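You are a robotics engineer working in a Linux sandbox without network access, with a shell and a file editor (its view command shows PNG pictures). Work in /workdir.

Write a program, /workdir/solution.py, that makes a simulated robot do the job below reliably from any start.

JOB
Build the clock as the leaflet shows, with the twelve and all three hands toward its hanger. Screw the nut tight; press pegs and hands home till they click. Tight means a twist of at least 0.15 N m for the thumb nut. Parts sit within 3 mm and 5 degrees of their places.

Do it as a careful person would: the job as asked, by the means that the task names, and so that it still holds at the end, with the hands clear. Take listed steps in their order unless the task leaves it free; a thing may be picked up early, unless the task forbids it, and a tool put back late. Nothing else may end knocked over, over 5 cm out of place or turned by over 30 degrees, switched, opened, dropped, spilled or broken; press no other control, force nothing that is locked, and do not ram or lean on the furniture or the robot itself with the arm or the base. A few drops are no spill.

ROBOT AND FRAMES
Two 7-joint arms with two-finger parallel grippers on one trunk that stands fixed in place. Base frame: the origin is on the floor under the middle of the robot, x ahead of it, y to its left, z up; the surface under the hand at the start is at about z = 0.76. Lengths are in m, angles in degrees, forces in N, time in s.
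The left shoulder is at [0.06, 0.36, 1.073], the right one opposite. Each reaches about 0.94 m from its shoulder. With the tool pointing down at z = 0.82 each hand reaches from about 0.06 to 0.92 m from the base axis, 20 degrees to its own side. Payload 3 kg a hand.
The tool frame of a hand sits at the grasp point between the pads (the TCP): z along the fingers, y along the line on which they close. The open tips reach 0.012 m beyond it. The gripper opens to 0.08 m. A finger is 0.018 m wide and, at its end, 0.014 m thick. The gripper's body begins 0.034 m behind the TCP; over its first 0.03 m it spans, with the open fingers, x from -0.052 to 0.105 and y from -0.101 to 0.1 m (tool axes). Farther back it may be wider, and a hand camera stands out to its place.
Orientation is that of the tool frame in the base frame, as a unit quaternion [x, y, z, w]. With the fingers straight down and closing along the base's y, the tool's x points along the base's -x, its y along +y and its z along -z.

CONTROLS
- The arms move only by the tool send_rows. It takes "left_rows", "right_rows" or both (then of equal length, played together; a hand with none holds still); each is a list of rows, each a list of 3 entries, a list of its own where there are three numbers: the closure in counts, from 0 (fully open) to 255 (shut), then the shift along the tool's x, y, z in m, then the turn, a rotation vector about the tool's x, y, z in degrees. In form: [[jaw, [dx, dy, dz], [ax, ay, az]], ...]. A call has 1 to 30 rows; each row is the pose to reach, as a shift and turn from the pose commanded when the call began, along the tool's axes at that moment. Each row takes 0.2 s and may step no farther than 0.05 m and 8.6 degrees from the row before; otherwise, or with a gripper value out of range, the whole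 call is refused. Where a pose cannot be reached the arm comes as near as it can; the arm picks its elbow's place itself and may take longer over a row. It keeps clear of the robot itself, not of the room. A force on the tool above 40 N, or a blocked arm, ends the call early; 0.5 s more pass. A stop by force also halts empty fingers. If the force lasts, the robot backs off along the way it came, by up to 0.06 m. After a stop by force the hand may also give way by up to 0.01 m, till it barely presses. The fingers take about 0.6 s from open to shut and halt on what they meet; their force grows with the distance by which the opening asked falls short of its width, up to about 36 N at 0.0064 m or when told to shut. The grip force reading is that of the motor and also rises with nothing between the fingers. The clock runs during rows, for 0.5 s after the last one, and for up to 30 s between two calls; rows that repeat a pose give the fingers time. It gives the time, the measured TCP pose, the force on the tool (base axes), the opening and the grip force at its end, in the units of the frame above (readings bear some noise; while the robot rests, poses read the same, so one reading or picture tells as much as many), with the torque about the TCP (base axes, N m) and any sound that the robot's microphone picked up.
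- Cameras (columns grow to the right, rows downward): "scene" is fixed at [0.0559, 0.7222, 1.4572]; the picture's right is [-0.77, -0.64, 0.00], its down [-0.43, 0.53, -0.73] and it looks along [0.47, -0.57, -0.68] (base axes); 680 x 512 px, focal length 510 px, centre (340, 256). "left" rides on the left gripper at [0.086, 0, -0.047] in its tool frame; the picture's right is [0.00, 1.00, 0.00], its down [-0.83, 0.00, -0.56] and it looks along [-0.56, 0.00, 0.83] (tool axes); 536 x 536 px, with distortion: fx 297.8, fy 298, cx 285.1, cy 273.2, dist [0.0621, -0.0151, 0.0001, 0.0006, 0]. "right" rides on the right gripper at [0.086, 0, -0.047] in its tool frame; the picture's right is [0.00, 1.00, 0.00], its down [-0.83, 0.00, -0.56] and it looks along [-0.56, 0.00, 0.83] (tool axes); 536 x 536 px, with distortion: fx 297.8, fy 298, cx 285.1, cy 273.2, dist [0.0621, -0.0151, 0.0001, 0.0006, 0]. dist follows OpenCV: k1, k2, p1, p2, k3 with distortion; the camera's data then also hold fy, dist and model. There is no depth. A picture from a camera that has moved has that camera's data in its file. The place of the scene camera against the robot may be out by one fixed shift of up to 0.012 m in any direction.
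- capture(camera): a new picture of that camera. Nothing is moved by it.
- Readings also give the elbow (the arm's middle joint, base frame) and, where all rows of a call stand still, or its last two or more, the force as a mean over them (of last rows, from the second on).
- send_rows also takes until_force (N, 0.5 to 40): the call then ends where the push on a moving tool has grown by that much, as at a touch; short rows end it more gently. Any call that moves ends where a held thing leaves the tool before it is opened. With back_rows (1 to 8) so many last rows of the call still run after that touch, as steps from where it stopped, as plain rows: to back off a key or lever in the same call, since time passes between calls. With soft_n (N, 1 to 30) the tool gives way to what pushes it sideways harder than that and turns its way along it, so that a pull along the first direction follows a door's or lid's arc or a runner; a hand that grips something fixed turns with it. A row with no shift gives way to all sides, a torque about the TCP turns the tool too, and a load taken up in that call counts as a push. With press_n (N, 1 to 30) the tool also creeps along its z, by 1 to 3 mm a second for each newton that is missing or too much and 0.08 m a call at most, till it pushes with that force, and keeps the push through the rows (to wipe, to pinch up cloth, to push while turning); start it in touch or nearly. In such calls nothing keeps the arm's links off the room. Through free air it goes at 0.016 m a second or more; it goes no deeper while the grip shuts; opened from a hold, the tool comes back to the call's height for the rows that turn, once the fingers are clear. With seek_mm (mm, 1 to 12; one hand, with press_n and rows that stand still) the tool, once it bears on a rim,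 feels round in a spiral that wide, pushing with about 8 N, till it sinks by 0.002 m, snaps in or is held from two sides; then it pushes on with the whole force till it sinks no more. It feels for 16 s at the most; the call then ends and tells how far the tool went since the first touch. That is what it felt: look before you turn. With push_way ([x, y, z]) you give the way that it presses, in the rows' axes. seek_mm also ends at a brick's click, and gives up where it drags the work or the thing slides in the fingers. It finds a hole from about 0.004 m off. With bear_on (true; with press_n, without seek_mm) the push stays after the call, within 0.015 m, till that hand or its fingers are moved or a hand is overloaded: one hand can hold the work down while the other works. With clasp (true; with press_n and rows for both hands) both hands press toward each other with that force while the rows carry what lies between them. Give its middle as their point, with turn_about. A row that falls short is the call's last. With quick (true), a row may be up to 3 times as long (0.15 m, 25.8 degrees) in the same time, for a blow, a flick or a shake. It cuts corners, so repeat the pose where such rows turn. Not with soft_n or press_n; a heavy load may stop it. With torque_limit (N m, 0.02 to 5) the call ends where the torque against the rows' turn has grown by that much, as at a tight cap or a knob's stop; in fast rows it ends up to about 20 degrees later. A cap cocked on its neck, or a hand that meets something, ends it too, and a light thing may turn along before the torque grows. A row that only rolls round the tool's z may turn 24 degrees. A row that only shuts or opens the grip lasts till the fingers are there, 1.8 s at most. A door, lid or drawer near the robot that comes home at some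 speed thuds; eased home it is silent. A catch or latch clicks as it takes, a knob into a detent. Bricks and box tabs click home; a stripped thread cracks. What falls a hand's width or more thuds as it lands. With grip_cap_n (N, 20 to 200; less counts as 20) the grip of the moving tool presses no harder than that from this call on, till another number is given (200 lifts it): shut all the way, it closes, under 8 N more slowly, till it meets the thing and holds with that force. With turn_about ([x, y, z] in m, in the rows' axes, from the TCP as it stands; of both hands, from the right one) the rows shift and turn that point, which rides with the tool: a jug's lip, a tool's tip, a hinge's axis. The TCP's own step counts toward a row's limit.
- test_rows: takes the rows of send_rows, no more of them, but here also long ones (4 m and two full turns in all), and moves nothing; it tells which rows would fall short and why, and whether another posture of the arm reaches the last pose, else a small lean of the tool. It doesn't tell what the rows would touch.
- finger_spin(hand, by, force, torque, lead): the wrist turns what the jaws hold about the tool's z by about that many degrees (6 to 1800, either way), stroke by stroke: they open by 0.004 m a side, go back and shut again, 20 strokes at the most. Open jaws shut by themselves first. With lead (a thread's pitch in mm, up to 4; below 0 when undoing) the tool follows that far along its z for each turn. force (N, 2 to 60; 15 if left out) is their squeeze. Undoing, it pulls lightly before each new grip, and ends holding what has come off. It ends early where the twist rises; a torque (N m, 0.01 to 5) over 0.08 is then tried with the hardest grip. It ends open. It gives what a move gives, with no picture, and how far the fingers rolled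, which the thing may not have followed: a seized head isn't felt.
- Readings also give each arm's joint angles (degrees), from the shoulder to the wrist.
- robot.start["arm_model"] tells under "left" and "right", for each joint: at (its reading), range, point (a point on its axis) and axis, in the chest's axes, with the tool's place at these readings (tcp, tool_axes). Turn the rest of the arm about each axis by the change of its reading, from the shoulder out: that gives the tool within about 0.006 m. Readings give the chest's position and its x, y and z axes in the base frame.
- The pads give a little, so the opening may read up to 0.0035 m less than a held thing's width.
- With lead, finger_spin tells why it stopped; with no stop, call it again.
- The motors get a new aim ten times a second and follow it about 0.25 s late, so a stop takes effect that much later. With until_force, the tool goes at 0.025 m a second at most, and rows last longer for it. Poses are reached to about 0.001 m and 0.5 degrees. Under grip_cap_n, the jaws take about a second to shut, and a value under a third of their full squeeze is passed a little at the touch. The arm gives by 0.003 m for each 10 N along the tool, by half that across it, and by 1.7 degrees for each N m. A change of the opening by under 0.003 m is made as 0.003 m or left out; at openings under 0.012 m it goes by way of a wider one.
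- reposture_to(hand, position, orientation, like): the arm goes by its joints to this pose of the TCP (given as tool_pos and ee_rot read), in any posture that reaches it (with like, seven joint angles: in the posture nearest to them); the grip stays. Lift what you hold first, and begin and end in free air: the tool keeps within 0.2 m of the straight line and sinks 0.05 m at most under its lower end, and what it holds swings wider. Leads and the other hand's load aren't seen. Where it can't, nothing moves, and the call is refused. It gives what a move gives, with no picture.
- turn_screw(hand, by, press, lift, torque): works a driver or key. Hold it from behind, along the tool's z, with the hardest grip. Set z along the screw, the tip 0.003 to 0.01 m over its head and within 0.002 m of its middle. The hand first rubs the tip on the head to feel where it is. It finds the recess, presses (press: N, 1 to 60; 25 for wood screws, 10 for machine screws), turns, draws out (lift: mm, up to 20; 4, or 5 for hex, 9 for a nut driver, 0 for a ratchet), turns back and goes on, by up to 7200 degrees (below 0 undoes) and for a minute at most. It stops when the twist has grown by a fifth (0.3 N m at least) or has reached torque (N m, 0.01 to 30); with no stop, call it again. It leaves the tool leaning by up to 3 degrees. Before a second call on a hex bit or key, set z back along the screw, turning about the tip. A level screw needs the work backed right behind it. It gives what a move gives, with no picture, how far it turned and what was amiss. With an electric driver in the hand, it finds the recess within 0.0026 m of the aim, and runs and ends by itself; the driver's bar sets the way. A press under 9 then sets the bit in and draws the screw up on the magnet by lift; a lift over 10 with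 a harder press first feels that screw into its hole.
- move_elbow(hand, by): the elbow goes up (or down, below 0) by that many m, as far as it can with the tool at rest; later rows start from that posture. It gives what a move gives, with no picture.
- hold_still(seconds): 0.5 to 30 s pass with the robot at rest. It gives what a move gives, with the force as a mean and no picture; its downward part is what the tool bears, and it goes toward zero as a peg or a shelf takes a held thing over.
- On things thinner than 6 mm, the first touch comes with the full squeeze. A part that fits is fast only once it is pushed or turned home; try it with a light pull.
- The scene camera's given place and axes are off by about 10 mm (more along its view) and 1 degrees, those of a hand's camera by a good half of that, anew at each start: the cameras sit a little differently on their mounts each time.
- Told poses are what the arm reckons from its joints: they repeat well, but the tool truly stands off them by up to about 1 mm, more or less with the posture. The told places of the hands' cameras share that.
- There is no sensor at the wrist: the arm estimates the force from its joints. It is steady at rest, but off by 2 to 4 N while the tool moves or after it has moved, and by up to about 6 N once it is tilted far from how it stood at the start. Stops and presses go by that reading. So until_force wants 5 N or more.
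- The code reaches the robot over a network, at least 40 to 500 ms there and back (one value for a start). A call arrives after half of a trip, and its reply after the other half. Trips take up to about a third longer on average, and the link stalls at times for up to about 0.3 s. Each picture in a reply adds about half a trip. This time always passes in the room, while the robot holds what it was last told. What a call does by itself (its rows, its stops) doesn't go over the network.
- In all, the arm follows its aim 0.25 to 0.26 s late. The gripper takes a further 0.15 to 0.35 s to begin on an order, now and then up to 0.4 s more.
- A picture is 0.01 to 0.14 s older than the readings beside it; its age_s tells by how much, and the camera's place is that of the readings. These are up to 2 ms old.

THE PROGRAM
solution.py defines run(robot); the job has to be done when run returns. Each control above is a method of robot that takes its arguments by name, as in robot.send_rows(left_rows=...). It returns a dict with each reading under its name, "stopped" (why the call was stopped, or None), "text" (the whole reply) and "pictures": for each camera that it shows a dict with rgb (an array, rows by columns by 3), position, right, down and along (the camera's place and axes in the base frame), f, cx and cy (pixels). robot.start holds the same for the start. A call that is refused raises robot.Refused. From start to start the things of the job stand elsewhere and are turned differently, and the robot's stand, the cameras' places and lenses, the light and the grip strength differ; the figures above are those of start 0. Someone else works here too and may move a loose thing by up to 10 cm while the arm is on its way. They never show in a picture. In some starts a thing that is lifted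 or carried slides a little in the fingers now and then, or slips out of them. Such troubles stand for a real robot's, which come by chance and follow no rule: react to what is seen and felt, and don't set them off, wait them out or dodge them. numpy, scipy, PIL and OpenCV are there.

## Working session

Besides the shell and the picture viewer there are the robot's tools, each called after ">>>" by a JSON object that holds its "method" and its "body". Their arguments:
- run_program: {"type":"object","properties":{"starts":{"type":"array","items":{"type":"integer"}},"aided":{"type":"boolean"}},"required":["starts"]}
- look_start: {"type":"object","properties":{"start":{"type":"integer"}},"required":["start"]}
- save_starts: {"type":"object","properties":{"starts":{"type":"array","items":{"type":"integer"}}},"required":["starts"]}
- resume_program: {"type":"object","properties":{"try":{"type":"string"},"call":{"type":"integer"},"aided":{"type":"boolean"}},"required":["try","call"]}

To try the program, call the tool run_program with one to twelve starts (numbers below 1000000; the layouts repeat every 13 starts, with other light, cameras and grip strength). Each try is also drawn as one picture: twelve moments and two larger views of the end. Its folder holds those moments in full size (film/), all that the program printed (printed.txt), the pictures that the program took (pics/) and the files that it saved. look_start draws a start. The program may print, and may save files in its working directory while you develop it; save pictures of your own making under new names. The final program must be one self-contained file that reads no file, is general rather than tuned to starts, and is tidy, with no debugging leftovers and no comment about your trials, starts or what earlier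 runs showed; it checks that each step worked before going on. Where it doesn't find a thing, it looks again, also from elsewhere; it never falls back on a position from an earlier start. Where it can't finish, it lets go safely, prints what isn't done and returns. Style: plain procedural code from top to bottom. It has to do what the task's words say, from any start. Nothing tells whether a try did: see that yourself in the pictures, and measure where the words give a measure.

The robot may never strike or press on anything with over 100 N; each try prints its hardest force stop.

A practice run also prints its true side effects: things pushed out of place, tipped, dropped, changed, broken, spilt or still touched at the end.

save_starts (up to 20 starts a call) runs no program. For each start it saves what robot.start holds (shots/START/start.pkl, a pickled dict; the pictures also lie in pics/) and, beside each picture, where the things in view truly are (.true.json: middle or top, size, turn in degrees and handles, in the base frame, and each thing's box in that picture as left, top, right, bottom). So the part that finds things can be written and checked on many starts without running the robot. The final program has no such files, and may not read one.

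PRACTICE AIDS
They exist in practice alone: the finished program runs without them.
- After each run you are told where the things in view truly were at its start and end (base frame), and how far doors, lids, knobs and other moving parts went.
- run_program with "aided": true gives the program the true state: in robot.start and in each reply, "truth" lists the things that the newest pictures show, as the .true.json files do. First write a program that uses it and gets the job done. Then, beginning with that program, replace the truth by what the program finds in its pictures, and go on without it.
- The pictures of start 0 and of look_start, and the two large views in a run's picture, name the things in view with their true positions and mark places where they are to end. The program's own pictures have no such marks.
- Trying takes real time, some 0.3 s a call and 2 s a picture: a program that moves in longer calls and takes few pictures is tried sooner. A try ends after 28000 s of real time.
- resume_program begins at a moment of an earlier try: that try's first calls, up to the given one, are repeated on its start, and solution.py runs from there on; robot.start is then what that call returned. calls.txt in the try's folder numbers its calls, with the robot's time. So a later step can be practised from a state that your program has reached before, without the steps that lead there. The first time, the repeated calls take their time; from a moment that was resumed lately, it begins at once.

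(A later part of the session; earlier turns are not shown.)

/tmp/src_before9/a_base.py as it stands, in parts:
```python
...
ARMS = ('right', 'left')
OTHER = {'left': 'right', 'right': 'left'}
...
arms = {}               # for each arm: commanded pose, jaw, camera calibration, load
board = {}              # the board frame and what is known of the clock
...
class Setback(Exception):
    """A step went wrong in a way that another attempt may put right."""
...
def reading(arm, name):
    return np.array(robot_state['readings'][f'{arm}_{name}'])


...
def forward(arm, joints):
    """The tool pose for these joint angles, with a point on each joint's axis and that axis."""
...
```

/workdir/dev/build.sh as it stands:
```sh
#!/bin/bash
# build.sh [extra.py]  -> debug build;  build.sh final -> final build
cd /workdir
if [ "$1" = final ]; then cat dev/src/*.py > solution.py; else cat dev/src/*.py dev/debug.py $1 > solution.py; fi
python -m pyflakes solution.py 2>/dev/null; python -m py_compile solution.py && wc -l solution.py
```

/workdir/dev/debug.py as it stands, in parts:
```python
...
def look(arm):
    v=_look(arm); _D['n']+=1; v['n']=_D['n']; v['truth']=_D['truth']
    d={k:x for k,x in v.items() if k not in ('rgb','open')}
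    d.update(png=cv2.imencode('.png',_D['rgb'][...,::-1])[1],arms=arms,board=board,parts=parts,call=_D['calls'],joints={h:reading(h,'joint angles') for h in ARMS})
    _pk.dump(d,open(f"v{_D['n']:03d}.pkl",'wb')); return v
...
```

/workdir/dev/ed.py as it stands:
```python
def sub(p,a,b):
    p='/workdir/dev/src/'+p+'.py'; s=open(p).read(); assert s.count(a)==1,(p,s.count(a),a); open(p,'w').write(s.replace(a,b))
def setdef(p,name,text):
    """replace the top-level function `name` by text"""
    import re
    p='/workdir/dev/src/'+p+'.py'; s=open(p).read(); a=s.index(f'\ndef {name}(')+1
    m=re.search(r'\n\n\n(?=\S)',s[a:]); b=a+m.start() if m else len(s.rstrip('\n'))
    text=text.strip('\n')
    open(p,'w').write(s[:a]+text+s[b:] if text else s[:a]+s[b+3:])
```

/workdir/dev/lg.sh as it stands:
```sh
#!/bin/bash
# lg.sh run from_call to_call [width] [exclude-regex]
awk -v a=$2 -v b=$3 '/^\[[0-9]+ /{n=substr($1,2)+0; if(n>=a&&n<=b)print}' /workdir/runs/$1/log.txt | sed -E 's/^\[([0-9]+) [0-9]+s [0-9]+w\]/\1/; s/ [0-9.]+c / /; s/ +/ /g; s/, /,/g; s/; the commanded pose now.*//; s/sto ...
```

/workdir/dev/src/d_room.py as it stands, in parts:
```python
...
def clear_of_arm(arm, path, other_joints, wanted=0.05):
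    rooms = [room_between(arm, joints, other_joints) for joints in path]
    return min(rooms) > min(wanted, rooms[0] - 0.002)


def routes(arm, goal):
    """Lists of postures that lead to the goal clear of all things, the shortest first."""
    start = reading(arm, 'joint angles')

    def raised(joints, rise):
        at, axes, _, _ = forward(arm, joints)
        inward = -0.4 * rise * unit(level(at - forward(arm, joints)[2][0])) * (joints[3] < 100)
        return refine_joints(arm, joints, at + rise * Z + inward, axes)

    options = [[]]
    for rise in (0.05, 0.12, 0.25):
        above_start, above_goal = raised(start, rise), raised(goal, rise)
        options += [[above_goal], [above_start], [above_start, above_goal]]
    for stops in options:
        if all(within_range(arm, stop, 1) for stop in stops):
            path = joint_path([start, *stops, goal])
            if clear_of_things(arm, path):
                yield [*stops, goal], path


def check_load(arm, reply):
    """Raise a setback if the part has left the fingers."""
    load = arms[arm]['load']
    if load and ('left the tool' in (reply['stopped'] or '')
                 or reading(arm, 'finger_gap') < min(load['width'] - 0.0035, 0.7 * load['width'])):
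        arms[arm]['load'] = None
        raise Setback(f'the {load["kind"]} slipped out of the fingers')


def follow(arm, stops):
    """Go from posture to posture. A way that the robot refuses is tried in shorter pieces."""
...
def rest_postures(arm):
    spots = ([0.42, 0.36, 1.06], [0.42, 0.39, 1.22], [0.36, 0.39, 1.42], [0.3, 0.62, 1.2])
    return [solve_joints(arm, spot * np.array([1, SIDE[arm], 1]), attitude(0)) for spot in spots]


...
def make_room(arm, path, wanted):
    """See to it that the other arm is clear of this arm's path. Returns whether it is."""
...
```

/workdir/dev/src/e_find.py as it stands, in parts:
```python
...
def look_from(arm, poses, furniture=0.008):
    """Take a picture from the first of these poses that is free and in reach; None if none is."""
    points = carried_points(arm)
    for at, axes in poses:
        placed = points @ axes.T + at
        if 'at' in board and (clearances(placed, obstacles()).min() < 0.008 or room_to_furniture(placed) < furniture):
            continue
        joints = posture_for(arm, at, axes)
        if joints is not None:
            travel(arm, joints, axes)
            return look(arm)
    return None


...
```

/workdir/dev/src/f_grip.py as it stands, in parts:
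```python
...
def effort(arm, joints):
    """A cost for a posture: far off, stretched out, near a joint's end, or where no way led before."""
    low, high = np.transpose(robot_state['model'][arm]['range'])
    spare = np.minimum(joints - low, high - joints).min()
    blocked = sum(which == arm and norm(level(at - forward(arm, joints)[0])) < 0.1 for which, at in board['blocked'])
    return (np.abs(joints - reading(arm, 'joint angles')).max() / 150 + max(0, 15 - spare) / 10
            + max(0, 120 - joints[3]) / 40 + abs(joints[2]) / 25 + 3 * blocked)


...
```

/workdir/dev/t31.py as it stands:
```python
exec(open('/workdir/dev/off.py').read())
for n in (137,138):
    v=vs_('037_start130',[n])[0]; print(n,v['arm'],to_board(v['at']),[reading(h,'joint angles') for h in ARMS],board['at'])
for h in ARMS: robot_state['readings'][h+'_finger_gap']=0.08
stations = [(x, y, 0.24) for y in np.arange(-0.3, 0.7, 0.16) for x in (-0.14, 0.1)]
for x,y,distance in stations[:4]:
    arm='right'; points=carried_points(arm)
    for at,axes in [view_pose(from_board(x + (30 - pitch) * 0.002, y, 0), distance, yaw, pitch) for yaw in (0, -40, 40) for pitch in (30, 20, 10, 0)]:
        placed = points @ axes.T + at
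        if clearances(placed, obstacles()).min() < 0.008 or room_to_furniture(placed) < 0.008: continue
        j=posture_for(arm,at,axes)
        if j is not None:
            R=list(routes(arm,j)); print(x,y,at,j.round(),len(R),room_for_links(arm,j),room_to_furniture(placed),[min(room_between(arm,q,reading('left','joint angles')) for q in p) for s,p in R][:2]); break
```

```bash
cd /workdir/dev; python - <<'E'
exec(open('ed.py').read())
setdef('d_room','travel','''
def go_if_free(arm, joints, axes, company=False):
    """Go through free air to a posture. The other arm makes room, unless its company is wanted."""
    for wanted in (0.01,) if company else (0.05, 0.025):
        for stops, path in routes(arm, joints):
            if (clear_of_arm(arm, path, reading(OTHER[arm], 'joint angles'), wanted) if company
                    else make_room(arm, path, wanted)):
                follow(arm, stops)
                arms[arm]['aim'] = axes
                return True
    board['blocked'].append((arm, forward(arm, joints)[0]))
    return False


def travel(arm, joints, axes, company=False):
    if not go_if_free(arm, joints, axes, company):
        raise Setback(f'there is no free way for the {arm} arm')
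''')
sub('e_find','''        if joints is not None:
            travel(arm, joints, axes)
            return look(arm)''','''        if joints is not None and go_if_free(arm, joints, axes):
            return look(arm)''')
sub('d_room','''        options += [[above_goal], [above_start], [above_start, above_goal]]
''','''        options += [[above_goal], [above_start], [above_start, above_goal]]
    rest = rest_postures(arm)[0]
    options += [[rest], [raised(start, 0.05), rest, raised(goal, 0.05)]]
''')
sub('f_grip','+ 3 * blocked)','+ 3 * min(blocked, 3))')
E
python t31.py | tail -4; grep -n "PRINT" ../runs/037_start136/log.txt | cut -c1-130; grep -B6 "did not get" ../runs/037_start136/log.txt | cut -c1-330
```

```text
-0.14 -0.3 [ 0.3747 -0.4251  0.925 ] [ -9.  -7.   0. 148.  -5.  68.  -6.] 9 0.03980569284929188 0.008845726375682723 [np.float64(0.554914720515387), np.float64(0.5520825090985981)]
0.1 -0.3 [ 0.6071 -0.4247  0.9286] [ -6.  21.   0. 109.  -2.  70.  -5.] 2 0.015056751744384311 0.008902729472507493 [np.float64(0.5417774345220792), np.float64(0.5417774345220792)]
-0.14 -0.13999999999999999 [ 0.3745 -0.2651  0.925 ] [ 13.  -6.   0. 148.   7.  68.   9.] 10 0.08763397560792195 0.16884572637568288 [np.float64(0.4545954853601504), np.float64(0.44863436321554484)]
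0.1 -0.13999999999999999 [ 0.6069 -0.2647  0.9286] [  9.  22.   0. 108.   3.  70.   7.] 10 0.015060885937481505 0.07201205156563095 [np.float64(0.45977934134741777), np.float64(0.4546687811538853)]
75:[126 210s 208w] PRINT Setback: the nut slipped out of the fingers. 
125:[190 472s 532w] PRINT Setback: the peg sits askew in the fingers. 
162:[236 564s 613w] PRINT Setback: the peg sits askew in the fingers. 
200:[286 659s 705w] PRINT Setback: the peg sits askew in the fingers. 
236:[334 749s 783w] PRINT Setback: the fingers did not close on the red peg. 
268:[370 825s 845w] PRINT Setback: the fingers did not close on the red peg. 
336:[458 975s 979w] PRINT Setback: the red peg does not keep its place. 
374:[505 1067s 1072w] PRINT Setback: the peg sits askew in the fingers. 
401:[538 1134s 1134w] PRINT Setback: the fingers did not close on the red peg. 
439:[585 1222s 1215w] PRINT Setback: the peg sits askew in the fingers. 
467:[619 1296s 1284w] PRINT Setback: the fingers did not close on the red peg. 
498:[654 1366s 1349w] PRINT Setback: the fingers did not close on the red peg. 
551:[733 1515s 1487w] PRINT Setback: the left arm did not get where it was sent. 
552:[734 1517s 1490w] PRINT Setback: the red peg slipped out of the fingers. 
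582:[770 1583s 1549w] PRINT Setback: the red peg slipped out of the fingers. 
635:[850 1721s 1713w] PRINT Setback: the fingers did not close on the red peg. 
899:[1249 2361s 2671w] PRINT Setback: the second hand slipped out of the fingers. 
926:[1298 2450s 2782w] PRINT The clock is built. 
[719 1488s 1462w] pick_up v193 0.0c left hand over gap 0.005
[720 1493s 1466w] step_aside v193 0.0c right True
[725 1502s 1475w]   prior left hold[-14.9, -0.0, 5.7] ax[-0.98  0.   -0.17] red peg b[-0.3, -50.4, 105.4] up0.76 hd90.1 err[-0.5, 0.6, -1.3] true yaw-128 tilt42
[725 1502s 1475w] see_load v194 0.0c left hold[-15.2, -0.0, 3.4] ax[-0.99  0.   -0.15] red peg b[-0.3, -49.1, 107.3] up0.75 hd90.1 err[-0.5, 1.9, 0.7] true yaw-128 tilt42
[732 1512s 1484w] hand_over v195 0.3c left right
[733 1515s 1487w]     reposture_to left {} [0.4998, 0.2751, 1.0642] F [-2.5, 0.5, 2.2] gap 0.02 ['heard: thud', 'stopped (right hand): the held thing left the tool; the commanded pose is now the measured one']
[733 1515s 1487w] PRINT Setback: the left arm did not get where it was sent. 
```

```bash
cd /workdir/dev; python - <<'E'
exec(open('ed.py').read())
import re,glob
setdef('d_room','check_load','''
def check_load(reply):
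    """Raise a setback if a part has left the fingers of either hand."""
    for arm in ARMS:
        load = arms[arm]['load']
        if load and ('left the tool' in (reply['stopped'] or '')
                     or reading(arm, 'finger_gap') < min(load['width'] - 0.0035, 0.7 * load['width'])):
            arms[arm]['load'] = None
            raise Setback(f'the {load["kind"]} slipped out of the fingers')
''')
for f in glob.glob('src/*.py'):
    s=open(f).read(); s=re.sub(r'check_load\((arm|giver), ','check_load(',s); open(f,'w').write(s)
E
grep -n "check_load" src/*.py; ./build.sh
```

```text
src/d_room.py:249:def check_load(reply):
src/d_room.py:274:        check_load(reply)
src/d_room.py:338:    check_load(reply)
src/f_grip.py:483:        check_load(back_off(taker, 0.07))
src/g_steps.py:72:    check_load(stand(arm, 3, press_n=force, seek_mm=width))
src/g_steps.py:305:            check_load(stand(arm, 8, press_n=PRESS))
src/g_steps.py:367:    check_load(stand(arm, rows, push_way=(-arms[arm]['aim'][2]).tolist(), **limits))
src/g_steps.py:502:            check_load(back_off(arm, min(0.07, SHAFT_TOP + 0.03 - height_of(arms[arm]['at']))))
2422 solution.py
```

>>> {"method": "run_program", "body": {"starts": [137,138,139,140,141,142,143,144,145,146,147,148], "aided": true}}

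```text
start 137: the program ran to its end; ended at 1432 s after 784 calls; force stops 1, the hardest at 40 N; side effects: none; picture: runs/039_start137/film.png
truly, at the start (base frame, m): rubber washer middle [0.645, -0.27, 0.779], turned -90.0 degrees; clock dial middle [0.591, 0.441, 0.778], turned -7.0 degrees; brass washer middle [0.585, -0.27, 0.779], turned -90.0 degrees; thumb nut middle [0.506, -0.327, 0.77], turned 106.0 degrees; gold hour peg middle [0.428, -0.177, 0.776], turned 151.0 degrees; gold hour peg middle [0.722, -0.075, 0.776], turned 39.0 degrees; red hour peg middle [0.553, -0.126, 0.776], turned 104.0 degrees; gold hour peg middle [0.477, -0.145, 0.776], turned 177.0 degrees; gold hour peg middle [0.658, -0.335, 0.769], turned -77.0 degrees; red hour peg middle [0.734, -0.317, 0.776], turned 68.0 degrees; gold hour peg middle [0.63, -0.147, 0.781], turned -90.0 degrees; gold hour peg middle [0.586, -0.103, 0.781], turned -90.0 degrees; red hour peg middle [0.769, 0.119, 0.767], turned 47.0 degrees; gold hour peg middle [0.566, -0.36, 0.767], turned 142.0 degrees; gold hour peg middle [0.437, -0.235, 0.776], turned 95.0 degrees; red hour peg middle [0.783, -0.132, 0.767], turned 172.0 degrees
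truly, at the end (base frame, m): clock dial middle [0.57, 0.1, 0.807], turned -90.0 degrees; thumb nut middle [0.57, 0.099, 0.822], turned -94.0 degrees; gold hour peg middle [0.534, 0.038, 0.808], turned 166.0 degrees; gold hour peg middle [0.534, 0.162, 0.808], turned 122.0 degrees; red hour peg middle [0.57, 0.172, 0.808], turned -102.0 degrees; gold hour peg middle [0.606, 0.163, 0.808], turned 166.0 degrees; gold hour peg middle [0.606, 0.038, 0.809], turned -90.0 degrees; gold hour peg middle [0.632, 0.064, 0.808], turned -149.0 degrees; red hour peg middle [0.498, 0.1, 0.808], turned 18.0 degrees; gold hour peg middle [0.508, 0.136, 0.809], turned -71.0 degrees; gold hour peg middle [0.508, 0.064, 0.808], turned 122.0 degrees; red hour peg middle [0.57, 0.028, 0.809], turned -15.0 degrees; hour hand middle [0.591, 0.099, 0.832], turned -90.0 degrees; minute hand middle [0.606, 0.099, 0.842], turned -91.0 degrees; second hand middle [0.608, 0.099, 0.852], turned -90.0 degrees; clock case middle [0.588, 0.099, 0.81], turned -90.0 degrees
truly, parts that move: drying box knob turns from -35 (shut) to 35 (open) degrees: -35 at the start, -35 to -35 on the way, -35 at the end
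Setback: the fingers did not close on the nut.
Setback: the fingers did not close on the second hand.
The clock is built.

start 138: the program ran to its end; ended at 1549 s after 997 calls; force stops 0; side effects: none; picture: runs/039_start138/film.png
truly, at the start (base frame, m): rubber washer middle [0.645, -0.27, 0.779], turned -90.0 degrees; clock dial middle [0.625, 0.335, 0.778], turned 50.0 degrees; brass washer middle [0.585, -0.27, 0.779], turned -90.0 degrees; thumb nut middle [0.524, -0.305, 0.773], turned 90.0 degrees; gold hour peg middle [0.586, -0.059, 0.781], turned -90.0 degrees; gold hour peg middle [0.784, -0.115, 0.767], turned -178.0 degrees; red hour peg middle [0.432, -0.203, 0.776], turned 99.0 degrees; gold hour peg middle [0.424, -0.152, 0.776], turned 37.0 degrees; gold hour peg middle [0.725, -0.206, 0.776], turned 108.0 degrees; red hour peg middle [0.559, -0.357, 0.767], turned 100.0 degrees; gold hour peg middle [0.63, -0.147, 0.781], turned -90.0 degrees; gold hour peg middle [0.472, -0.16, 0.776], turned 132.0 degrees; red hour peg middle [0.684, -0.023, 0.776], turned -179.0 degrees; gold hour peg middle [0.599, -0.366, 0.767], turned -126.0 degrees; gold hour peg middle [0.402, -0.066, 0.767], turned -176.0 degrees; red hour peg middle [0.764, -0.062, 0.767], turned 21.0 degrees
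truly, at the end (base frame, m): clock dial middle [0.572, 0.1, 0.807], turned -90.0 degrees; thumb nut middle [0.572, 0.099, 0.822], turned 130.0 degrees; gold hour peg middle [0.537, 0.038, 0.808], turned -45.0 degrees; gold hour peg middle [0.608, 0.163, 0.808], turned -16.0 degrees; red hour peg middle [0.5, 0.1, 0.808], turned 166.0 degrees; gold hour peg middle [0.51, 0.136, 0.808], turned -104.0 degrees; gold hour peg middle [0.51, 0.064, 0.808], turned -147.0 degrees; red hour peg middle [0.572, 0.172, 0.808], turned -134.0 degrees; gold hour peg middle [0.609, 0.038, 0.808], turned -45.0 degrees; gold hour peg middle [0.536, 0.162, 0.808], turned -109.0 degrees; red hour peg middle [0.573, 0.028, 0.808], turned 166.0 degrees; gold hour peg middle [0.634, 0.136, 0.808], turned 180.0 degrees; gold hour peg middle [0.635, 0.064, 0.808], turned 107.0 degrees; red hour peg middle [0.644, 0.101, 0.808], turned -152.0 degrees; hour hand middle [0.594, 0.099, 0.832], turned -90.0 degrees; minute hand middle [0.609, 0.1, 0.842], turned -88.0 degrees
Setback: the gold peg does not stand in the hole of the 1.
Setback: the gold peg is not where it was.
Setback: the gold peg does not stand in the hole of the 5.
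Setback: the peg sits askew in the fingers.
Setback: the gold peg does not stand in the hole of the 8.
Setback: the gold peg does not stand in the hole of the 8.
The clock is built.

start 139: the program ran to its end; ended at 1186 s after 746 calls; force stops 0; side effects: none; picture: runs/039_start139/film.png
truly, at the start (base frame, m): rubber washer middle [0.645, -0.27, 0.779], turned -90.0 degrees; clock dial middle [0.625, 0.335, 0.778], turned 50.0 degrees; brass washer middle [0.585, -0.27, 0.779], turned -90.0 degrees; thumb nut middle [0.488, -0.294, 0.773], turned 88.0 degrees; gold hour peg middle [0.433, 0.151, 0.776], turned 90.0 degrees; gold hour peg middle [0.736, 0.106, 0.776], turned -67.0 degrees; red hour peg middle [0.548, -0.151, 0.776], turned -130.0 degrees; gold hour peg middle [0.586, -0.147, 0.781], turned -90.0 degrees; gold hour peg middle [0.714, -0.193, 0.776], turned -85.0 degrees; red hour peg middle [0.705, -0.28, 0.776], turned 18.0 degrees; gold hour peg middle [0.47, -0.15, 0.776], turned 168.0 degrees; gold hour peg middle [0.406, 0.078, 0.767], turned 75.0 degrees; red hour peg middle [0.769, -0.13, 0.767], turned -126.0 degrees; gold hour peg middle [0.569, -0.233, 0.776], turned -178.0 degrees; gold hour peg middle [0.657, -0.029, 0.776], turned -91.0 degrees; red hour peg middle [0.785, -0.063, 0.767], turned 105.0 degrees
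truly, at the end (base frame, m): clock dial middle [0.571, 0.1, 0.807], turned -91.0 degrees; thumb nut middle [0.571, 0.1, 0.822], turned 132.0 degrees; gold hour peg middle [0.51, 0.138, 0.808], turned 60.0 degrees; gold hour peg middle [0.609, 0.162, 0.808], turned -106.0 degrees; red hour peg middle [0.573, 0.172, 0.808], turned -44.0 degrees; gold hour peg middle [0.606, 0.037, 0.808], turned -105.0 degrees; gold hour peg middle [0.508, 0.066, 0.808], turned -119.0 degrees; red hour peg middle [0.644, 0.099, 0.809], turned 122.0 degrees; gold hour peg middle [0.634, 0.135, 0.808], turned -152.0 degrees; red hour peg middle [0.57, 0.028, 0.809], turned -147.0 degrees; gold hour peg middle [0.534, 0.039, 0.808], turned -90.0 degrees; gold hour peg middle [0.537, 0.163, 0.808], turned 119.0 degrees; red hour peg middle [0.499, 0.102, 0.808], turned -165.0 degrees; hour hand middle [0.592, 0.101, 0.832], turned -87.0 degrees; minute hand middle [0.607, 0.1, 0.842], turned -90.0 degrees; second hand middle [0.61, 0.101, 0.852], turned -89.0 degrees
The clock is built.

start 140: the program ran to its end; ended at 1022 s after 646 calls; force stops 0; side effects: none; picture: runs/039_start140/film.png
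truly, at the start (base frame, m): rubber washer middle [0.595, -0.32, 0.779], turned -90.0 degrees; clock dial middle [0.575, 0.285, 0.778], turned 50.0 degrees; brass washer middle [0.535, -0.32, 0.779], turned -90.0 degrees; thumb nut middle [0.48, -0.28, 0.773], turned -75.0 degrees; gold hour peg middle [0.536, -0.109, 0.781], turned -90.0 degrees; gold hour peg middle [0.716, -0.202, 0.767], turned 22.0 degrees; red hour peg middle [0.58, -0.153, 0.781], turned -90.0 degrees; gold hour peg middle [0.383, -0.279, 0.776], turned -29.0 degrees; gold hour peg middle [0.534, -0.28, 0.776], turned 87.0 degrees; red hour peg middle [0.664, -0.239, 0.776], turned 21.0 degrees; gold hour peg middle [0.58, -0.197, 0.781], turned -90.0 degrees; gold hour peg middle [0.359, -0.063, 0.767], turned -114.0 degrees; red hour peg middle [0.674, 0.024, 0.776], turned 134.0 degrees; gold hour peg middle [0.581, -0.389, 0.769], turned -93.0 degrees; gold hour peg middle [0.58, -0.109, 0.781], turned -90.0 degrees; red hour peg middle [0.739, -0.252, 0.767], turned 86.0 degrees
truly, at the end (base frame, m): clock dial middle [0.519, 0.05, 0.807], turned -90.0 degrees; thumb nut middle [0.52, 0.05, 0.822], turned -34.0 degrees; gold hour peg middle [0.457, 0.015, 0.808], turned -120.0 degrees; gold hour peg middle [0.484, 0.113, 0.808], turned -87.0 degrees; red hour peg middle [0.591, 0.05, 0.808], turned -44.0 degrees; gold hour peg middle [0.556, 0.112, 0.808], turned 166.0 degrees; gold hour peg middle [0.457, 0.087, 0.808], turned -103.0 degrees; red hour peg middle [0.52, 0.122, 0.808], turned -107.0 degrees; gold hour peg middle [0.555, -0.012, 0.808], turned -90.0 degrees; gold hour peg middle [0.582, 0.014, 0.808], turned 76.0 degrees; red hour peg middle [0.519, -0.022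, 0.809], turned -164.0 degrees; gold hour peg middle [0.582, 0.086, 0.809], turned 86.0 degrees; gold hour peg middle [0.483, -0.012, 0.808], turned -149.0 degrees; red hour peg middle [0.447, 0.051, 0.808], turned -135.0 degrees; hour hand middle [0.541, 0.049, 0.832], turned -91.0 degrees; minute hand middle [0.556, 0.049, 0.842], turned -91.0 degrees
The clock is built.

start 141: the program ran to its end; ended at 1368 s after 715 calls; force stops 0; side effects: none; picture: runs/039_start141/film.png
truly, at the start (base frame, m): rubber washer middle [0.645, -0.27, 0.779], turned -90.0 degrees; clock dial middle [0.597, 0.353, 0.778], turned 98.0 degrees; brass washer middle [0.585, -0.27, 0.779], turned -90.0 degrees; thumb nut middle [0.646, -0.316, 0.773], turned -69.0 degrees; gold hour peg middle [0.405, 0.154, 0.767], turned 178.0 degrees; gold hour peg middle [0.794, -0.035, 0.767], turned -95.0 degrees; red hour peg middle [0.521, 0.216, 0.776], turned 49.0 degrees; gold hour peg middle [0.487, -0.145, 0.776], turned 45.0 degrees; gold hour peg middle [0.452, -0.256, 0.776], turned 101.0 degrees; red hour peg middle [0.731, -0.361, 0.767], turned -36.0 degrees; gold hour peg middle [0.546, -0.131, 0.776], turned 114.0 degrees; gold hour peg middle [0.586, -0.103, 0.781], turned -90.0 degrees; red hour peg middle [0.718, -0.078, 0.776], turned 85.0 degrees; gold hour peg middle [0.594, -0.318, 0.776], turned 113.0 degrees; gold hour peg middle [0.63, -0.059, 0.781], turned -90.0 degrees; red hour peg middle [0.736, -0.125, 0.776], turned 91.0 degrees
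truly, at the end (base frame, m): clock dial middle [0.57, 0.101, 0.807], turned -91.0 degrees; thumb nut middle [0.571, 0.101, 0.822], turned -61.0 degrees; gold hour peg middle [0.509, 0.138, 0.808], turned 33.0 degrees; gold hour peg middle [0.633, 0.136, 0.808], turned -149.0 degrees; red hour peg middle [0.572, 0.173, 0.808], turned 77.0 degrees; gold hour peg middle [0.536, 0.164, 0.808], turned -91.0 degrees; gold hour peg middle [0.608, 0.163, 0.808], turned -106.0 degrees; red hour peg middle [0.642, 0.1, 0.809], turned 178.0 degrees; gold hour peg middle [0.533, 0.04, 0.808], turned -165.0 degrees; gold hour peg middle [0.605, 0.038, 0.808], turned -105.0 degrees; red hour peg middle [0.498, 0.103, 0.808], turned 120.0 degrees; gold hour peg middle [0.507, 0.066, 0.808], turned 150.0 degrees; gold hour peg middle [0.632, 0.064, 0.808], turned -60.0 degrees; red hour peg middle [0.569, 0.029, 0.808], turned -104.0 degrees; hour hand middle [0.592, 0.101, 0.832], turned -91.0 degrees; minute hand middle [0.607, 0.101, 0.842], turned -89.0 degrees
Setback: the red peg is not where it was.
The clock is built.

start 142: the program ran to its end; ended at 622 s after 283 calls; force stops 0; side effects: none; picture: runs/039_start142/film.png
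truly, at the start (base frame, m): rubber washer middle [0.545, -0.37, 0.779], turned -90.0 degrees; clock dial middle [0.552, 0.344, 0.778], turned -79.0 degrees; brass washer middle [0.485, -0.37, 0.779], turned -90.0 degrees; thumb nut middle [0.594, -0.343, 0.773], turned 160.0 degrees; gold hour peg middle [0.486, -0.159, 0.781], turned -90.0 degrees; gold hour peg middle [0.606, -0.191, 0.776], turned -8.0 degrees; red hour peg middle [0.346, 0.032, 0.776], turned 125.0 degrees; gold hour peg middle [0.486, -0.247, 0.781], turned -90.0 degrees; gold hour peg middle [0.514, -0.463, 0.767], turned -178.0 degrees; red hour peg middle [0.379, -0.36, 0.776], turned 111.0 degrees; gold hour peg middle [0.328, -0.283, 0.776], turned 93.0 degrees; gold hour peg middle [0.486, -0.203, 0.781], turned -90.0 degrees; red hour peg middle [0.703, -0.192, 0.767], turned 112.0 degrees; gold hour peg middle [0.623, -0.413, 0.776], turned 80.0 degrees; gold hour peg middle [0.53, -0.159, 0.781], turned -90.0 degrees; red hour peg middle [0.635, -0.105, 0.776], turned 12.0 degrees
truly, at the end (base frame, m): clock dial middle [0.511, 0.062, 0.822], turned -83.0 degrees; brass washer middle [0.485, -0.37, 0.779], turned -90.0 degrees; thumb nut middle [0.594, -0.343, 0.773], turned 160.0 degrees; gold hour peg middle [0.486, -0.159, 0.781], turned -90.0 degrees; gold hour peg middle [0.606, -0.191, 0.776], turned -8.0 degrees; red hour peg middle [0.346, 0.032, 0.776], turned 125.0 degrees; gold hour peg middle [0.486, -0.247, 0.781], turned -90.0 degrees; gold hour peg middle [0.514, -0.463, 0.767], turned -178.0 degrees; red hour peg middle [0.379, -0.36, 0.776], turned 111.0 degrees; gold hour peg middle [0.328, -0.283, 0.776], turned 93.0 degrees; gold hour peg middle [0.486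, -0.203, 0.781], turned -90.0 degrees; red hour peg middle [0.703, -0.192, 0.767], turned 112.0 degrees; gold hour peg middle [0.623, -0.413, 0.776], turned 80.0 degrees; gold hour peg middle [0.53, -0.159, 0.781], turned -90.0 degrees; red hour peg middle [0.635, -0.105, 0.776], turned 12.0 degrees; hour hand middle [0.405, -0.161, 0.773], turned 180.0 degrees
Setback: the dial slipped out of the fingers.
Setback: the twelve of the dial does not show.
Setback: the twelve of the dial does not show.
Setback: the twelve of the dial does not show.
Setback: the twelve of the dial does not show.
Setback: the twelve of the dial does not show.
Setback: the twelve of the dial does not show.
Setback: the twelve of the dial does not show.
Not done: dial, brass washer, nut, peg 12, peg 3, peg 6, peg 9, peg 1, peg 2, peg 4, peg 5, peg 7, peg 8, peg 10, peg 11, hour hand, minute hand, second hand.

start 143: the program ran to its end; ended at 1264 s after 797 calls; force stops 0; side effects: none; picture: runs/039_start143/film.png
truly, at the start (base frame, m): rubber washer middle [0.495, -0.27, 0.779], turned -90.0 degrees; clock dial middle [0.474, 0.387, 0.778], turned 38.0 degrees; brass washer middle [0.435, -0.27, 0.779], turned -90.0 degrees; thumb nut middle [0.525, -0.315, 0.773], turned -42.0 degrees; gold hour peg middle [0.273, 0.043, 0.776], turned 66.0 degrees; gold hour peg middle [0.64, -0.036, 0.767], turned 102.0 degrees; red hour peg middle [0.48, -0.103, 0.781], turned -90.0 degrees; gold hour peg middle [0.436, -0.147, 0.781], turned -90.0 degrees; gold hour peg middle [0.482, -0.363, 0.767], turned 45.0 degrees; red hour peg middle [0.414, -0.352, 0.767], turned 88.0 degrees; gold hour peg middle [0.48, -0.147, 0.781], turned -90.0 degrees; gold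 hour peg middle [0.436, -0.103, 0.781], turned -90.0 degrees; red hour peg middle [0.654, -0.159, 0.767], turned 81.0 degrees; gold hour peg middle [0.39, -0.228, 0.776], turned 107.0 degrees; gold hour peg middle [0.272, -0.12, 0.776], turned 137.0 degrees; red hour peg middle [0.551, -0.053, 0.776], turned -2.0 degrees
truly, at the end (base frame, m): clock dial middle [0.422, 0.1, 0.807], turned -90.0 degrees; thumb nut middle [0.423, 0.1, 0.822], turned 48.0 degrees; gold hour peg middle [0.36, 0.135, 0.808], turned 77.0 degrees; gold hour peg middle [0.458, 0.162, 0.808], turned -163.0 degrees; red hour peg middle [0.494, 0.1, 0.808], turned -104.0 degrees; gold hour peg middle [0.458, 0.038, 0.808], turned -135.0 degrees; gold hour peg middle [0.36, 0.064, 0.808], turned -94.0 degrees; red hour peg middle [0.35, 0.099, 0.808], turned 75.0 degrees; gold hour peg middle [0.485, 0.064, 0.808], turned -104.0 degrees; gold hour peg middle [0.386, 0.037, 0.808], turned -45.0 degrees; red hour peg middle [0.423, 0.028, 0.808], turned -105.0 degrees; gold hour peg middle [0.484, 0.136, 0.808], turned -150.0 degrees; gold hour peg middle [0.386, 0.162, 0.809], turned 121.0 degrees; red hour peg middle [0.422, 0.172, 0.808], turned 135.0 degrees; hour hand middle [0.444, 0.1, 0.832], turned -90.0 degrees; minute hand middle [0.459, 0.099, 0.842], turned -90.0 degrees
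Setback: the nut slipped out of the fingers.
Setback: the fingers did not close on the red peg.
Setback: the fingers did not close on the red peg.
The clock is built.

start 144: the program ran to its end; ended at 1514 s after 814 calls; force stops 0; side effects: none; picture: runs/039_start144/film.png
truly, at the start (base frame, m): rubber washer middle [0.645, -0.27, 0.779], turned -90.0 degrees; clock dial middle [0.59, 0.488, 0.778], turned -120.0 degrees; brass washer middle [0.585, -0.27, 0.779], turned -90.0 degrees; thumb nut middle [0.551, -0.198, 0.773], turned 178.0 degrees; gold hour peg middle [0.406, 0.155, 0.767], turned 138.0 degrees; gold hour peg middle [0.746, 0.072, 0.776], turned 64.0 degrees; red hour peg middle [0.658, -0.026, 0.776], turned 118.0 degrees; gold hour peg middle [0.423, -0.057, 0.776], turned -115.0 degrees; gold hour peg middle [0.716, -0.251, 0.776], turned 128.0 degrees; red hour peg middle [0.723, -0.205, 0.776], turned 179.0 degrees; gold hour peg middle [0.558, -0.127, 0.776], turned 151.0 degrees; gold hour peg middle [0.427, 0.087, 0.776], turned 70.0 degrees; red hour peg middle [0.779, -0.101, 0.767], turned -39.0 degrees; gold hour peg middle [0.582, -0.341, 0.767], turned 20.0 degrees; gold hour peg middle [0.63, -0.059, 0.781], turned -90.0 degrees; red hour peg middle [0.764, -0.324, 0.767], turned -14.0 degrees
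truly, at the end (base frame, m): clock dial middle [0.572, 0.1, 0.807], turned -90.0 degrees; thumb nut middle [0.572, 0.099, 0.822], turned -110.0 degrees; gold hour peg middle [0.635, 0.064, 0.808], turned -135.0 degrees; gold hour peg middle [0.608, 0.162, 0.808], turned -165.0 degrees; red hour peg middle [0.572, 0.172, 0.808], turned -138.0 degrees; gold hour peg middle [0.51, 0.064, 0.808], turned -179.0 degrees; gold hour peg middle [0.536, 0.162, 0.808], turned -91.0 degrees; red hour peg middle [0.5, 0.1, 0.808], turned -165.0 degrees; gold hour peg middle [0.635, 0.136, 0.808], turned -179.0 degrees; gold hour peg middle [0.536, 0.037, 0.808], turned -135.0 degrees; red hour peg middle [0.572, 0.028, 0.808], turned -149.0 degrees; gold hour peg middle [0.51, 0.136, 0.808], turned -73.0 degrees; red hour peg middle [0.644, 0.1, 0.808], turned -162.0 degrees; hour hand middle [0.594, 0.099, 0.832], turned -90.0 degrees; minute hand middle [0.608, 0.099, 0.842], turned -90.0 degrees; second hand middle [0.611, 0.099, 0.852], turned -91.0 degrees
Setback: the fingers did not close on the gold peg.
Setback: the peg sits askew in the fingers.
The clock is built.

start 145: the program ran to its end; ended at 1041 s after 672 calls; force stops 0; side effects: none; picture: runs/039_start145/film.png
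truly, at the start (base frame, m): rubber washer middle [0.645, -0.32, 0.779], turned -90.0 degrees; clock dial middle [0.621, 0.331, 0.778], turned -178.0 degrees; brass washer middle [0.585, -0.32, 0.779], turned -90.0 degrees; thumb nut middle [0.535, -0.277, 0.773], turned 80.0 degrees; gold hour peg middle [0.53, -0.201, 0.776], turned 52.0 degrees; gold hour peg middle [0.775, -0.329, 0.767], turned 66.0 degrees; red hour peg middle [0.63, -0.153, 0.781], turned -90.0 degrees; gold hour peg middle [0.586, -0.197, 0.781], turned -90.0 degrees; gold hour peg middle [0.696, -0.264, 0.776], turned -69.0 degrees; red hour peg middle [0.524, -0.321, 0.776], turned 127.0 degrees; gold hour peg middle [0.63, -0.197, 0.781], turned -90.0 degrees; gold hour peg middle [0.424, -0.002, 0.776], turned 144.0 degrees; red hour peg middle [0.773, -0.244, 0.767], turned 34.0 degrees; gold hour peg middle [0.675, -0.37, 0.776], turned 154.0 degrees; gold hour peg middle [0.609, 0.166, 0.776], turned 12.0 degrees; red hour peg middle [0.788, -0.137, 0.767], turned -8.0 degrees
truly, at the end (base frame, m): clock dial middle [0.572, 0.049, 0.807], turned -89.0 degrees; thumb nut middle [0.572, 0.05, 0.822], turned 87.0 degrees; gold hour peg middle [0.607, 0.112, 0.808], turned -165.0 degrees; gold hour peg middle [0.51, 0.012, 0.809], turned 59.0 degrees; red hour peg middle [0.644, 0.05, 0.808], turned -44.0 degrees; gold hour peg middle [0.537, -0.013, 0.808], turned -44.0 degrees; gold hour peg middle [0.509, 0.085, 0.809], turned -75.0 degrees; red hour peg middle [0.573, -0.023, 0.808], turned -137.0 degrees; gold hour peg middle [0.608, -0.013, 0.808], turned -45.0 degrees; gold hour peg middle [0.635, 0.014, 0.808], turned 135.0 degrees; red hour peg middle [0.571, 0.121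, 0.808], turned -80.0 degrees; gold hour peg middle [0.535, 0.111, 0.808], turned 153.0 degrees; gold hour peg middle [0.634, 0.086, 0.808], turned 151.0 degrees; red hour peg middle [0.5, 0.049, 0.808], turned -136.0 degrees; hour hand middle [0.593, 0.05, 0.832], turned -89.0 degrees; minute hand middle [0.608, 0.05, 0.842], turned -90.0 degrees
truly, parts that move: drying box door turns from 0 (shut) to 110 (open) degrees: 0 at the start, 0 to 0 on the way, 0 at the end
The clock is built.

start 146: the program ran to its end; ended at 1187 s after 690 calls; force stops 0; side effects: none; picture: runs/039_start146/film.png
truly, at the start (base frame, m): rubber washer middle [0.645, -0.27, 0.779], turned -90.0 degrees; clock dial middle [0.639, 0.42, 0.778], turned -19.0 degrees; brass washer middle [0.585, -0.27, 0.779], turned -90.0 degrees; thumb nut middle [0.738, -0.249, 0.773], turned -29.0 degrees; gold hour peg middle [0.422, 0.019, 0.776], turned 92.0 degrees; gold hour peg middle [0.741, 0.112, 0.776], turned -58.0 degrees; red hour peg middle [0.46, -0.144, 0.776], turned 141.0 degrees; gold hour peg middle [0.548, -0.141, 0.776], turned -28.0 degrees; gold hour peg middle [0.537, -0.316, 0.776], turned 116.0 degrees; red hour peg middle [0.623, -0.226, 0.776], turned 158.0 degrees; gold hour peg middle [0.63, -0.147, 0.781], turned -90.0 degrees; gold hour peg middle [0.586, -0.103, 0.781], turned -90.0 degrees; red hour peg middle [0.713, -0.02, 0.776], turned -69.0 degrees; gold hour peg middle [0.484, -0.277, 0.776], turned 95.0 degrees; gold hour peg middle [0.427, -0.174, 0.776], turned -105.0 degrees; red hour peg middle [0.716, -0.155, 0.776], turned -3.0 degrees
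truly, at the end (base frame, m): clock dial middle [0.573, 0.1, 0.807], turned -90.0 degrees; thumb nut middle [0.573, 0.1, 0.822], turned -64.0 degrees; gold hour peg middle [0.635, 0.064, 0.808], turned -18.0 degrees; gold hour peg middle [0.609, 0.162, 0.808], turned 104.0 degrees; red hour peg middle [0.645, 0.1, 0.808], turned -152.0 degrees; gold hour peg middle [0.635, 0.136, 0.808], turned 121.0 degrees; gold hour peg middle [0.51, 0.136, 0.808], turned -16.0 degrees; red hour peg middle [0.573, 0.172, 0.808], turned 74.0 degrees; gold hour peg middle [0.537, 0.037, 0.809], turned 0.0 degrees; gold hour peg middle [0.51, 0.064, 0.808], turned -120.0 degrees; red hour peg middle [0.501, 0.1, 0.808], turned 167.0 degrees; gold hour peg middle [0.537, 0.162, 0.808], turned -61.0 degrees; gold hour peg middle [0.609, 0.037, 0.808], turned 150.0 degrees; red hour peg middle [0.573, 0.028, 0.808], turned -131.0 degrees; hour hand middle [0.595, 0.099, 0.832], turned -90.0 degrees; minute hand middle [0.61, 0.099, 0.842], turned -91.0 degrees
The clock is built.

start 147: the program ran to its end; ended at 1267 s after 728 calls; force stops 2, the hardest at 40 N; side effects: none; picture: runs/039_start147/film.png
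truly, at the start (base frame, m): rubber washer middle [0.495, -0.37, 0.779], turned -90.0 degrees; clock dial middle [0.497, 0.313, 0.778], turned 174.0 degrees; brass washer middle [0.435, -0.37, 0.779], turned -90.0 degrees; thumb nut middle [0.305, -0.304, 0.773], turned 158.0 degrees; gold hour peg middle [0.406, -0.218, 0.776], turned -141.0 degrees; gold hour peg middle [0.636, -0.128, 0.767], turned 177.0 degrees; red hour peg middle [0.48, -0.203, 0.781], turned -90.0 degrees; gold hour peg middle [0.321, -0.258, 0.776], turned 148.0 degrees; gold hour peg middle [0.48, -0.428, 0.767], turned -18.0 degrees; red hour peg middle [0.417, -0.435, 0.767], turned -111.0 degrees; gold hour peg middle [0.26, -0.13, 0.767], turned 154.0 degrees; gold hour peg middle [0.292, 0.045, 0.776], turned 148.0 degrees; red hour peg middle [0.579, -0.173, 0.776], turned 149.0 degrees; gold hour peg middle [0.531, -0.455, 0.767], turned 93.0 degrees; gold hour peg middle [0.48, -0.159, 0.781], turned -90.0 degrees; red hour peg middle [0.633, -0.162, 0.767], turned -125.0 degrees
truly, at the end (base frame, m): clock dial middle [0.422, -0.001, 0.807], turned -90.0 degrees; thumb nut middle [0.422, 0.0, 0.822], turned 47.0 degrees; gold hour peg middle [0.484, 0.035, 0.808], turned -120.0 degrees; gold hour peg middle [0.457, -0.063, 0.808], turned 61.0 degrees; red hour peg middle [0.494, -0.001, 0.808], turned -90.0 degrees; gold hour peg middle [0.385, -0.063, 0.808], turned -106.0 degrees; gold hour peg middle [0.386, 0.062, 0.808], turned -91.0 degrees; red hour peg middle [0.35, 0.0, 0.808], turned -165.0 degrees; gold hour peg middle [0.359, 0.036, 0.808], turned 104.0 degrees; gold hour peg middle [0.458, 0.061, 0.808], turned -106.0 degrees; red hour peg middle [0.421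, -0.073, 0.808], turned -76.0 degrees; gold hour peg middle [0.359, -0.036, 0.808], turned 88.0 degrees; gold hour peg middle [0.484, -0.037, 0.808], turned 180.0 degrees; red hour peg middle [0.422, 0.071, 0.809], turned -79.0 degrees; hour hand middle [0.443, 0.001, 0.832], turned -87.0 degrees; minute hand middle [0.458, 0.001, 0.842], turned -89.0 degrees
The clock is built.

start 148: the program ran to its end; ended at 1213 s after 673 calls; force stops 0; side effects: none; picture: runs/039_start148/film.png
truly, at the start (base frame, m): rubber washer middle [0.645, -0.27, 0.779], turned -90.0 degrees; clock dial middle [0.625, 0.335, 0.778], turned 50.0 degrees; brass washer middle [0.585, -0.27, 0.779], turned -90.0 degrees; thumb nut middle [0.588, -0.415, 0.764], turned -21.0 degrees; gold hour peg middle [0.411, 0.114, 0.767], turned 128.0 degrees; gold hour peg middle [0.759, -0.171, 0.767], turned -8.0 degrees; red hour peg middle [0.534, -0.158, 0.776], turned -2.0 degrees; gold hour peg middle [0.431, -0.19, 0.776], turned 14.0 degrees; gold hour peg middle [0.537, -0.267, 0.776], turned -110.0 degrees; red hour peg middle [0.722, -0.269, 0.776], turned 7.0 degrees; gold hour peg middle [0.538, -0.129, 0.776], turned 58.0 degrees; gold hour peg middle [0.586, -0.103, 0.781], turned -90.0 degrees; red hour peg middle [0.728, 0.062, 0.776], turned 55.0 degrees; gold hour peg middle [0.61, -0.229, 0.776], turned 17.0 degrees; gold hour peg middle [0.425, -0.075, 0.776], turned -42.0 degrees; red hour peg middle [0.795, -0.303, 0.767], turned -58.0 degrees
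truly, at the end (base frame, m): clock dial middle [0.572, 0.1, 0.807], turned -90.0 degrees; thumb nut middle [0.572, 0.1, 0.822], turned 154.0 degrees; gold hour peg middle [0.537, 0.162, 0.808], turned -57.0 degrees; gold hour peg middle [0.609, 0.162, 0.808], turned 164.0 degrees; red hour peg middle [0.573, 0.172, 0.808], turned 176.0 degrees; gold hour peg middle [0.51, 0.064, 0.808], turned 122.0 degrees; gold hour peg middle [0.608, 0.037, 0.809], turned -60.0 degrees; red hour peg middle [0.5, 0.1, 0.808], turned 105.0 degrees; gold hour peg middle [0.635, 0.135, 0.808], turned 120.0 degrees; gold hour peg middle [0.634, 0.063, 0.808], turned -180.0 degrees; red hour peg middle [0.572, 0.028, 0.808], turned 75.0 degrees; gold hour peg middle [0.536, 0.038, 0.808], turned 76.0 degrees; gold hour peg middle [0.51, 0.136, 0.808], turned 76.0 degrees; red hour peg middle [0.644, 0.099, 0.808], turned 153.0 degrees; hour hand middle [0.593, 0.1, 0.832], turned -90.0 degrees; minute hand middle [0.608, 0.1, 0.842], turned -90.0 degrees
The clock is built.
```

```bash
cd /workdir/dev; ./lg.sh 039_start142 55 135 200 'prior' | head -40; grep -n "40 N\|above 40\|overload" ../runs/039_start1{37,47}/log.txt | cut -c1-330
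```

```text
58 pick_up v22 right fit gap 0.0244
61 see_load v23 right hold[-0.2,0.1,6.6] ax[ 0.03 -0. -1. ] rubber washer b[-59.6,224.7,109.3] up1.00 hd105.5 err[-0.7,0.0,0.3] true yaw92 tilt5
63 locate_shaft v24 True [0.4695 0.0006 0.769 ]
72 locate_shaft v26 True [0.4696 0.0006 0.7692]
72 seen_on_shaft v26 rubber washer b[-60.3,225.3,27.7] up1.00 hd-180.0 err[-0.4,0.6,0.7] true yaw92 tilt0
72 attempt v26 ==== fit_washer rubber washer True
72 plan_grip v26 left fit c0.4 [60,0,0] b[21.9,568.8,25.1] w0.042 o0.050
74 look_again_at_dial v27 dial b[21.6,568.3,14.6] up1.00 hd10.9 err[-0.6,-0.4,1.6] true yaw11 tilt0
74 plan_grip v27 left fit c0.2 [60,0,0] b[21.6,568.3,25.6] w0.042 o0.050
77 look_again_at_dial v28 dial b[22.0,568.9,14.6] up1.00 hd10.9 err[-0.2,0.3,1.6] true yaw11 tilt0
77 plan_grip v28 left fit c0.0 [60,0,0] b[22.0,568.9,25.6] w0.042 o0.050
81 pick_up v28 left fit gap 0.0403
82 step_aside v28 right True
83 reposture_to left {} [0.4948,0.0403,0.9247] F [-1.7,-1.5,0.1] gap 0.0 ['stopped (left hand): the held thing left the tool; the commanded pose is now the measured one']
83 PRINT Setback: the dial slipped out of the fingers. 
89 step_aside v30 left True
93 step_aside v31 right True
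97 list_parts v33 
101 locate_shaft v35 True [ 0.4696 -0.0004 0.769 ]
101 seen_on_shaft v35 None
113 PRINT Setback: the twelve of the dial does not show. 
118 step_aside v43 left True
121 step_aside v44 right True
125 list_parts v46 
129 locate_shaft v48 True [ 0.4696 -0.0004 0.769 ]
129 seen_on_shaft v48 None
../runs/039_start137/log.txt:164:[270 597s 1084w]     send_rows left {'press_n': 22} [0.5713, 0.0293, 0.8186] F [-1.0, -0.9, -0.2] gap 0.0126 ['heard: snap', 'stopped in row 3 (left hand): the force on the tool passed its limit at 40 N (the readings are from after the stop); the commanded pose is now the measured one']
../runs/039_start147/log.txt:387:[632 1147s 2360w]     send_rows right {'press_n': 22} [0.4208, 0.0, 0.8391] F [-2.0, -0.4, 0.3] gap 0.0134 ['stopped in row 3 (right hand): the force on the tool passed its limit at 40 N (the readings are from after the stop); the commanded pose is now the measured one']
../runs/039_start147/log.txt:410:[671 1198s 2476w]     send_rows left {'press_n': 22} [0.4212, 0.0001, 0.8496] F [0.0, 1.1, 2.6] gap 0.0134 ['stopped in row 3 (left hand): the force on the tool passed its limit at 40 N (the readings are from after the stop); the commanded pose is now the measured one']
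```

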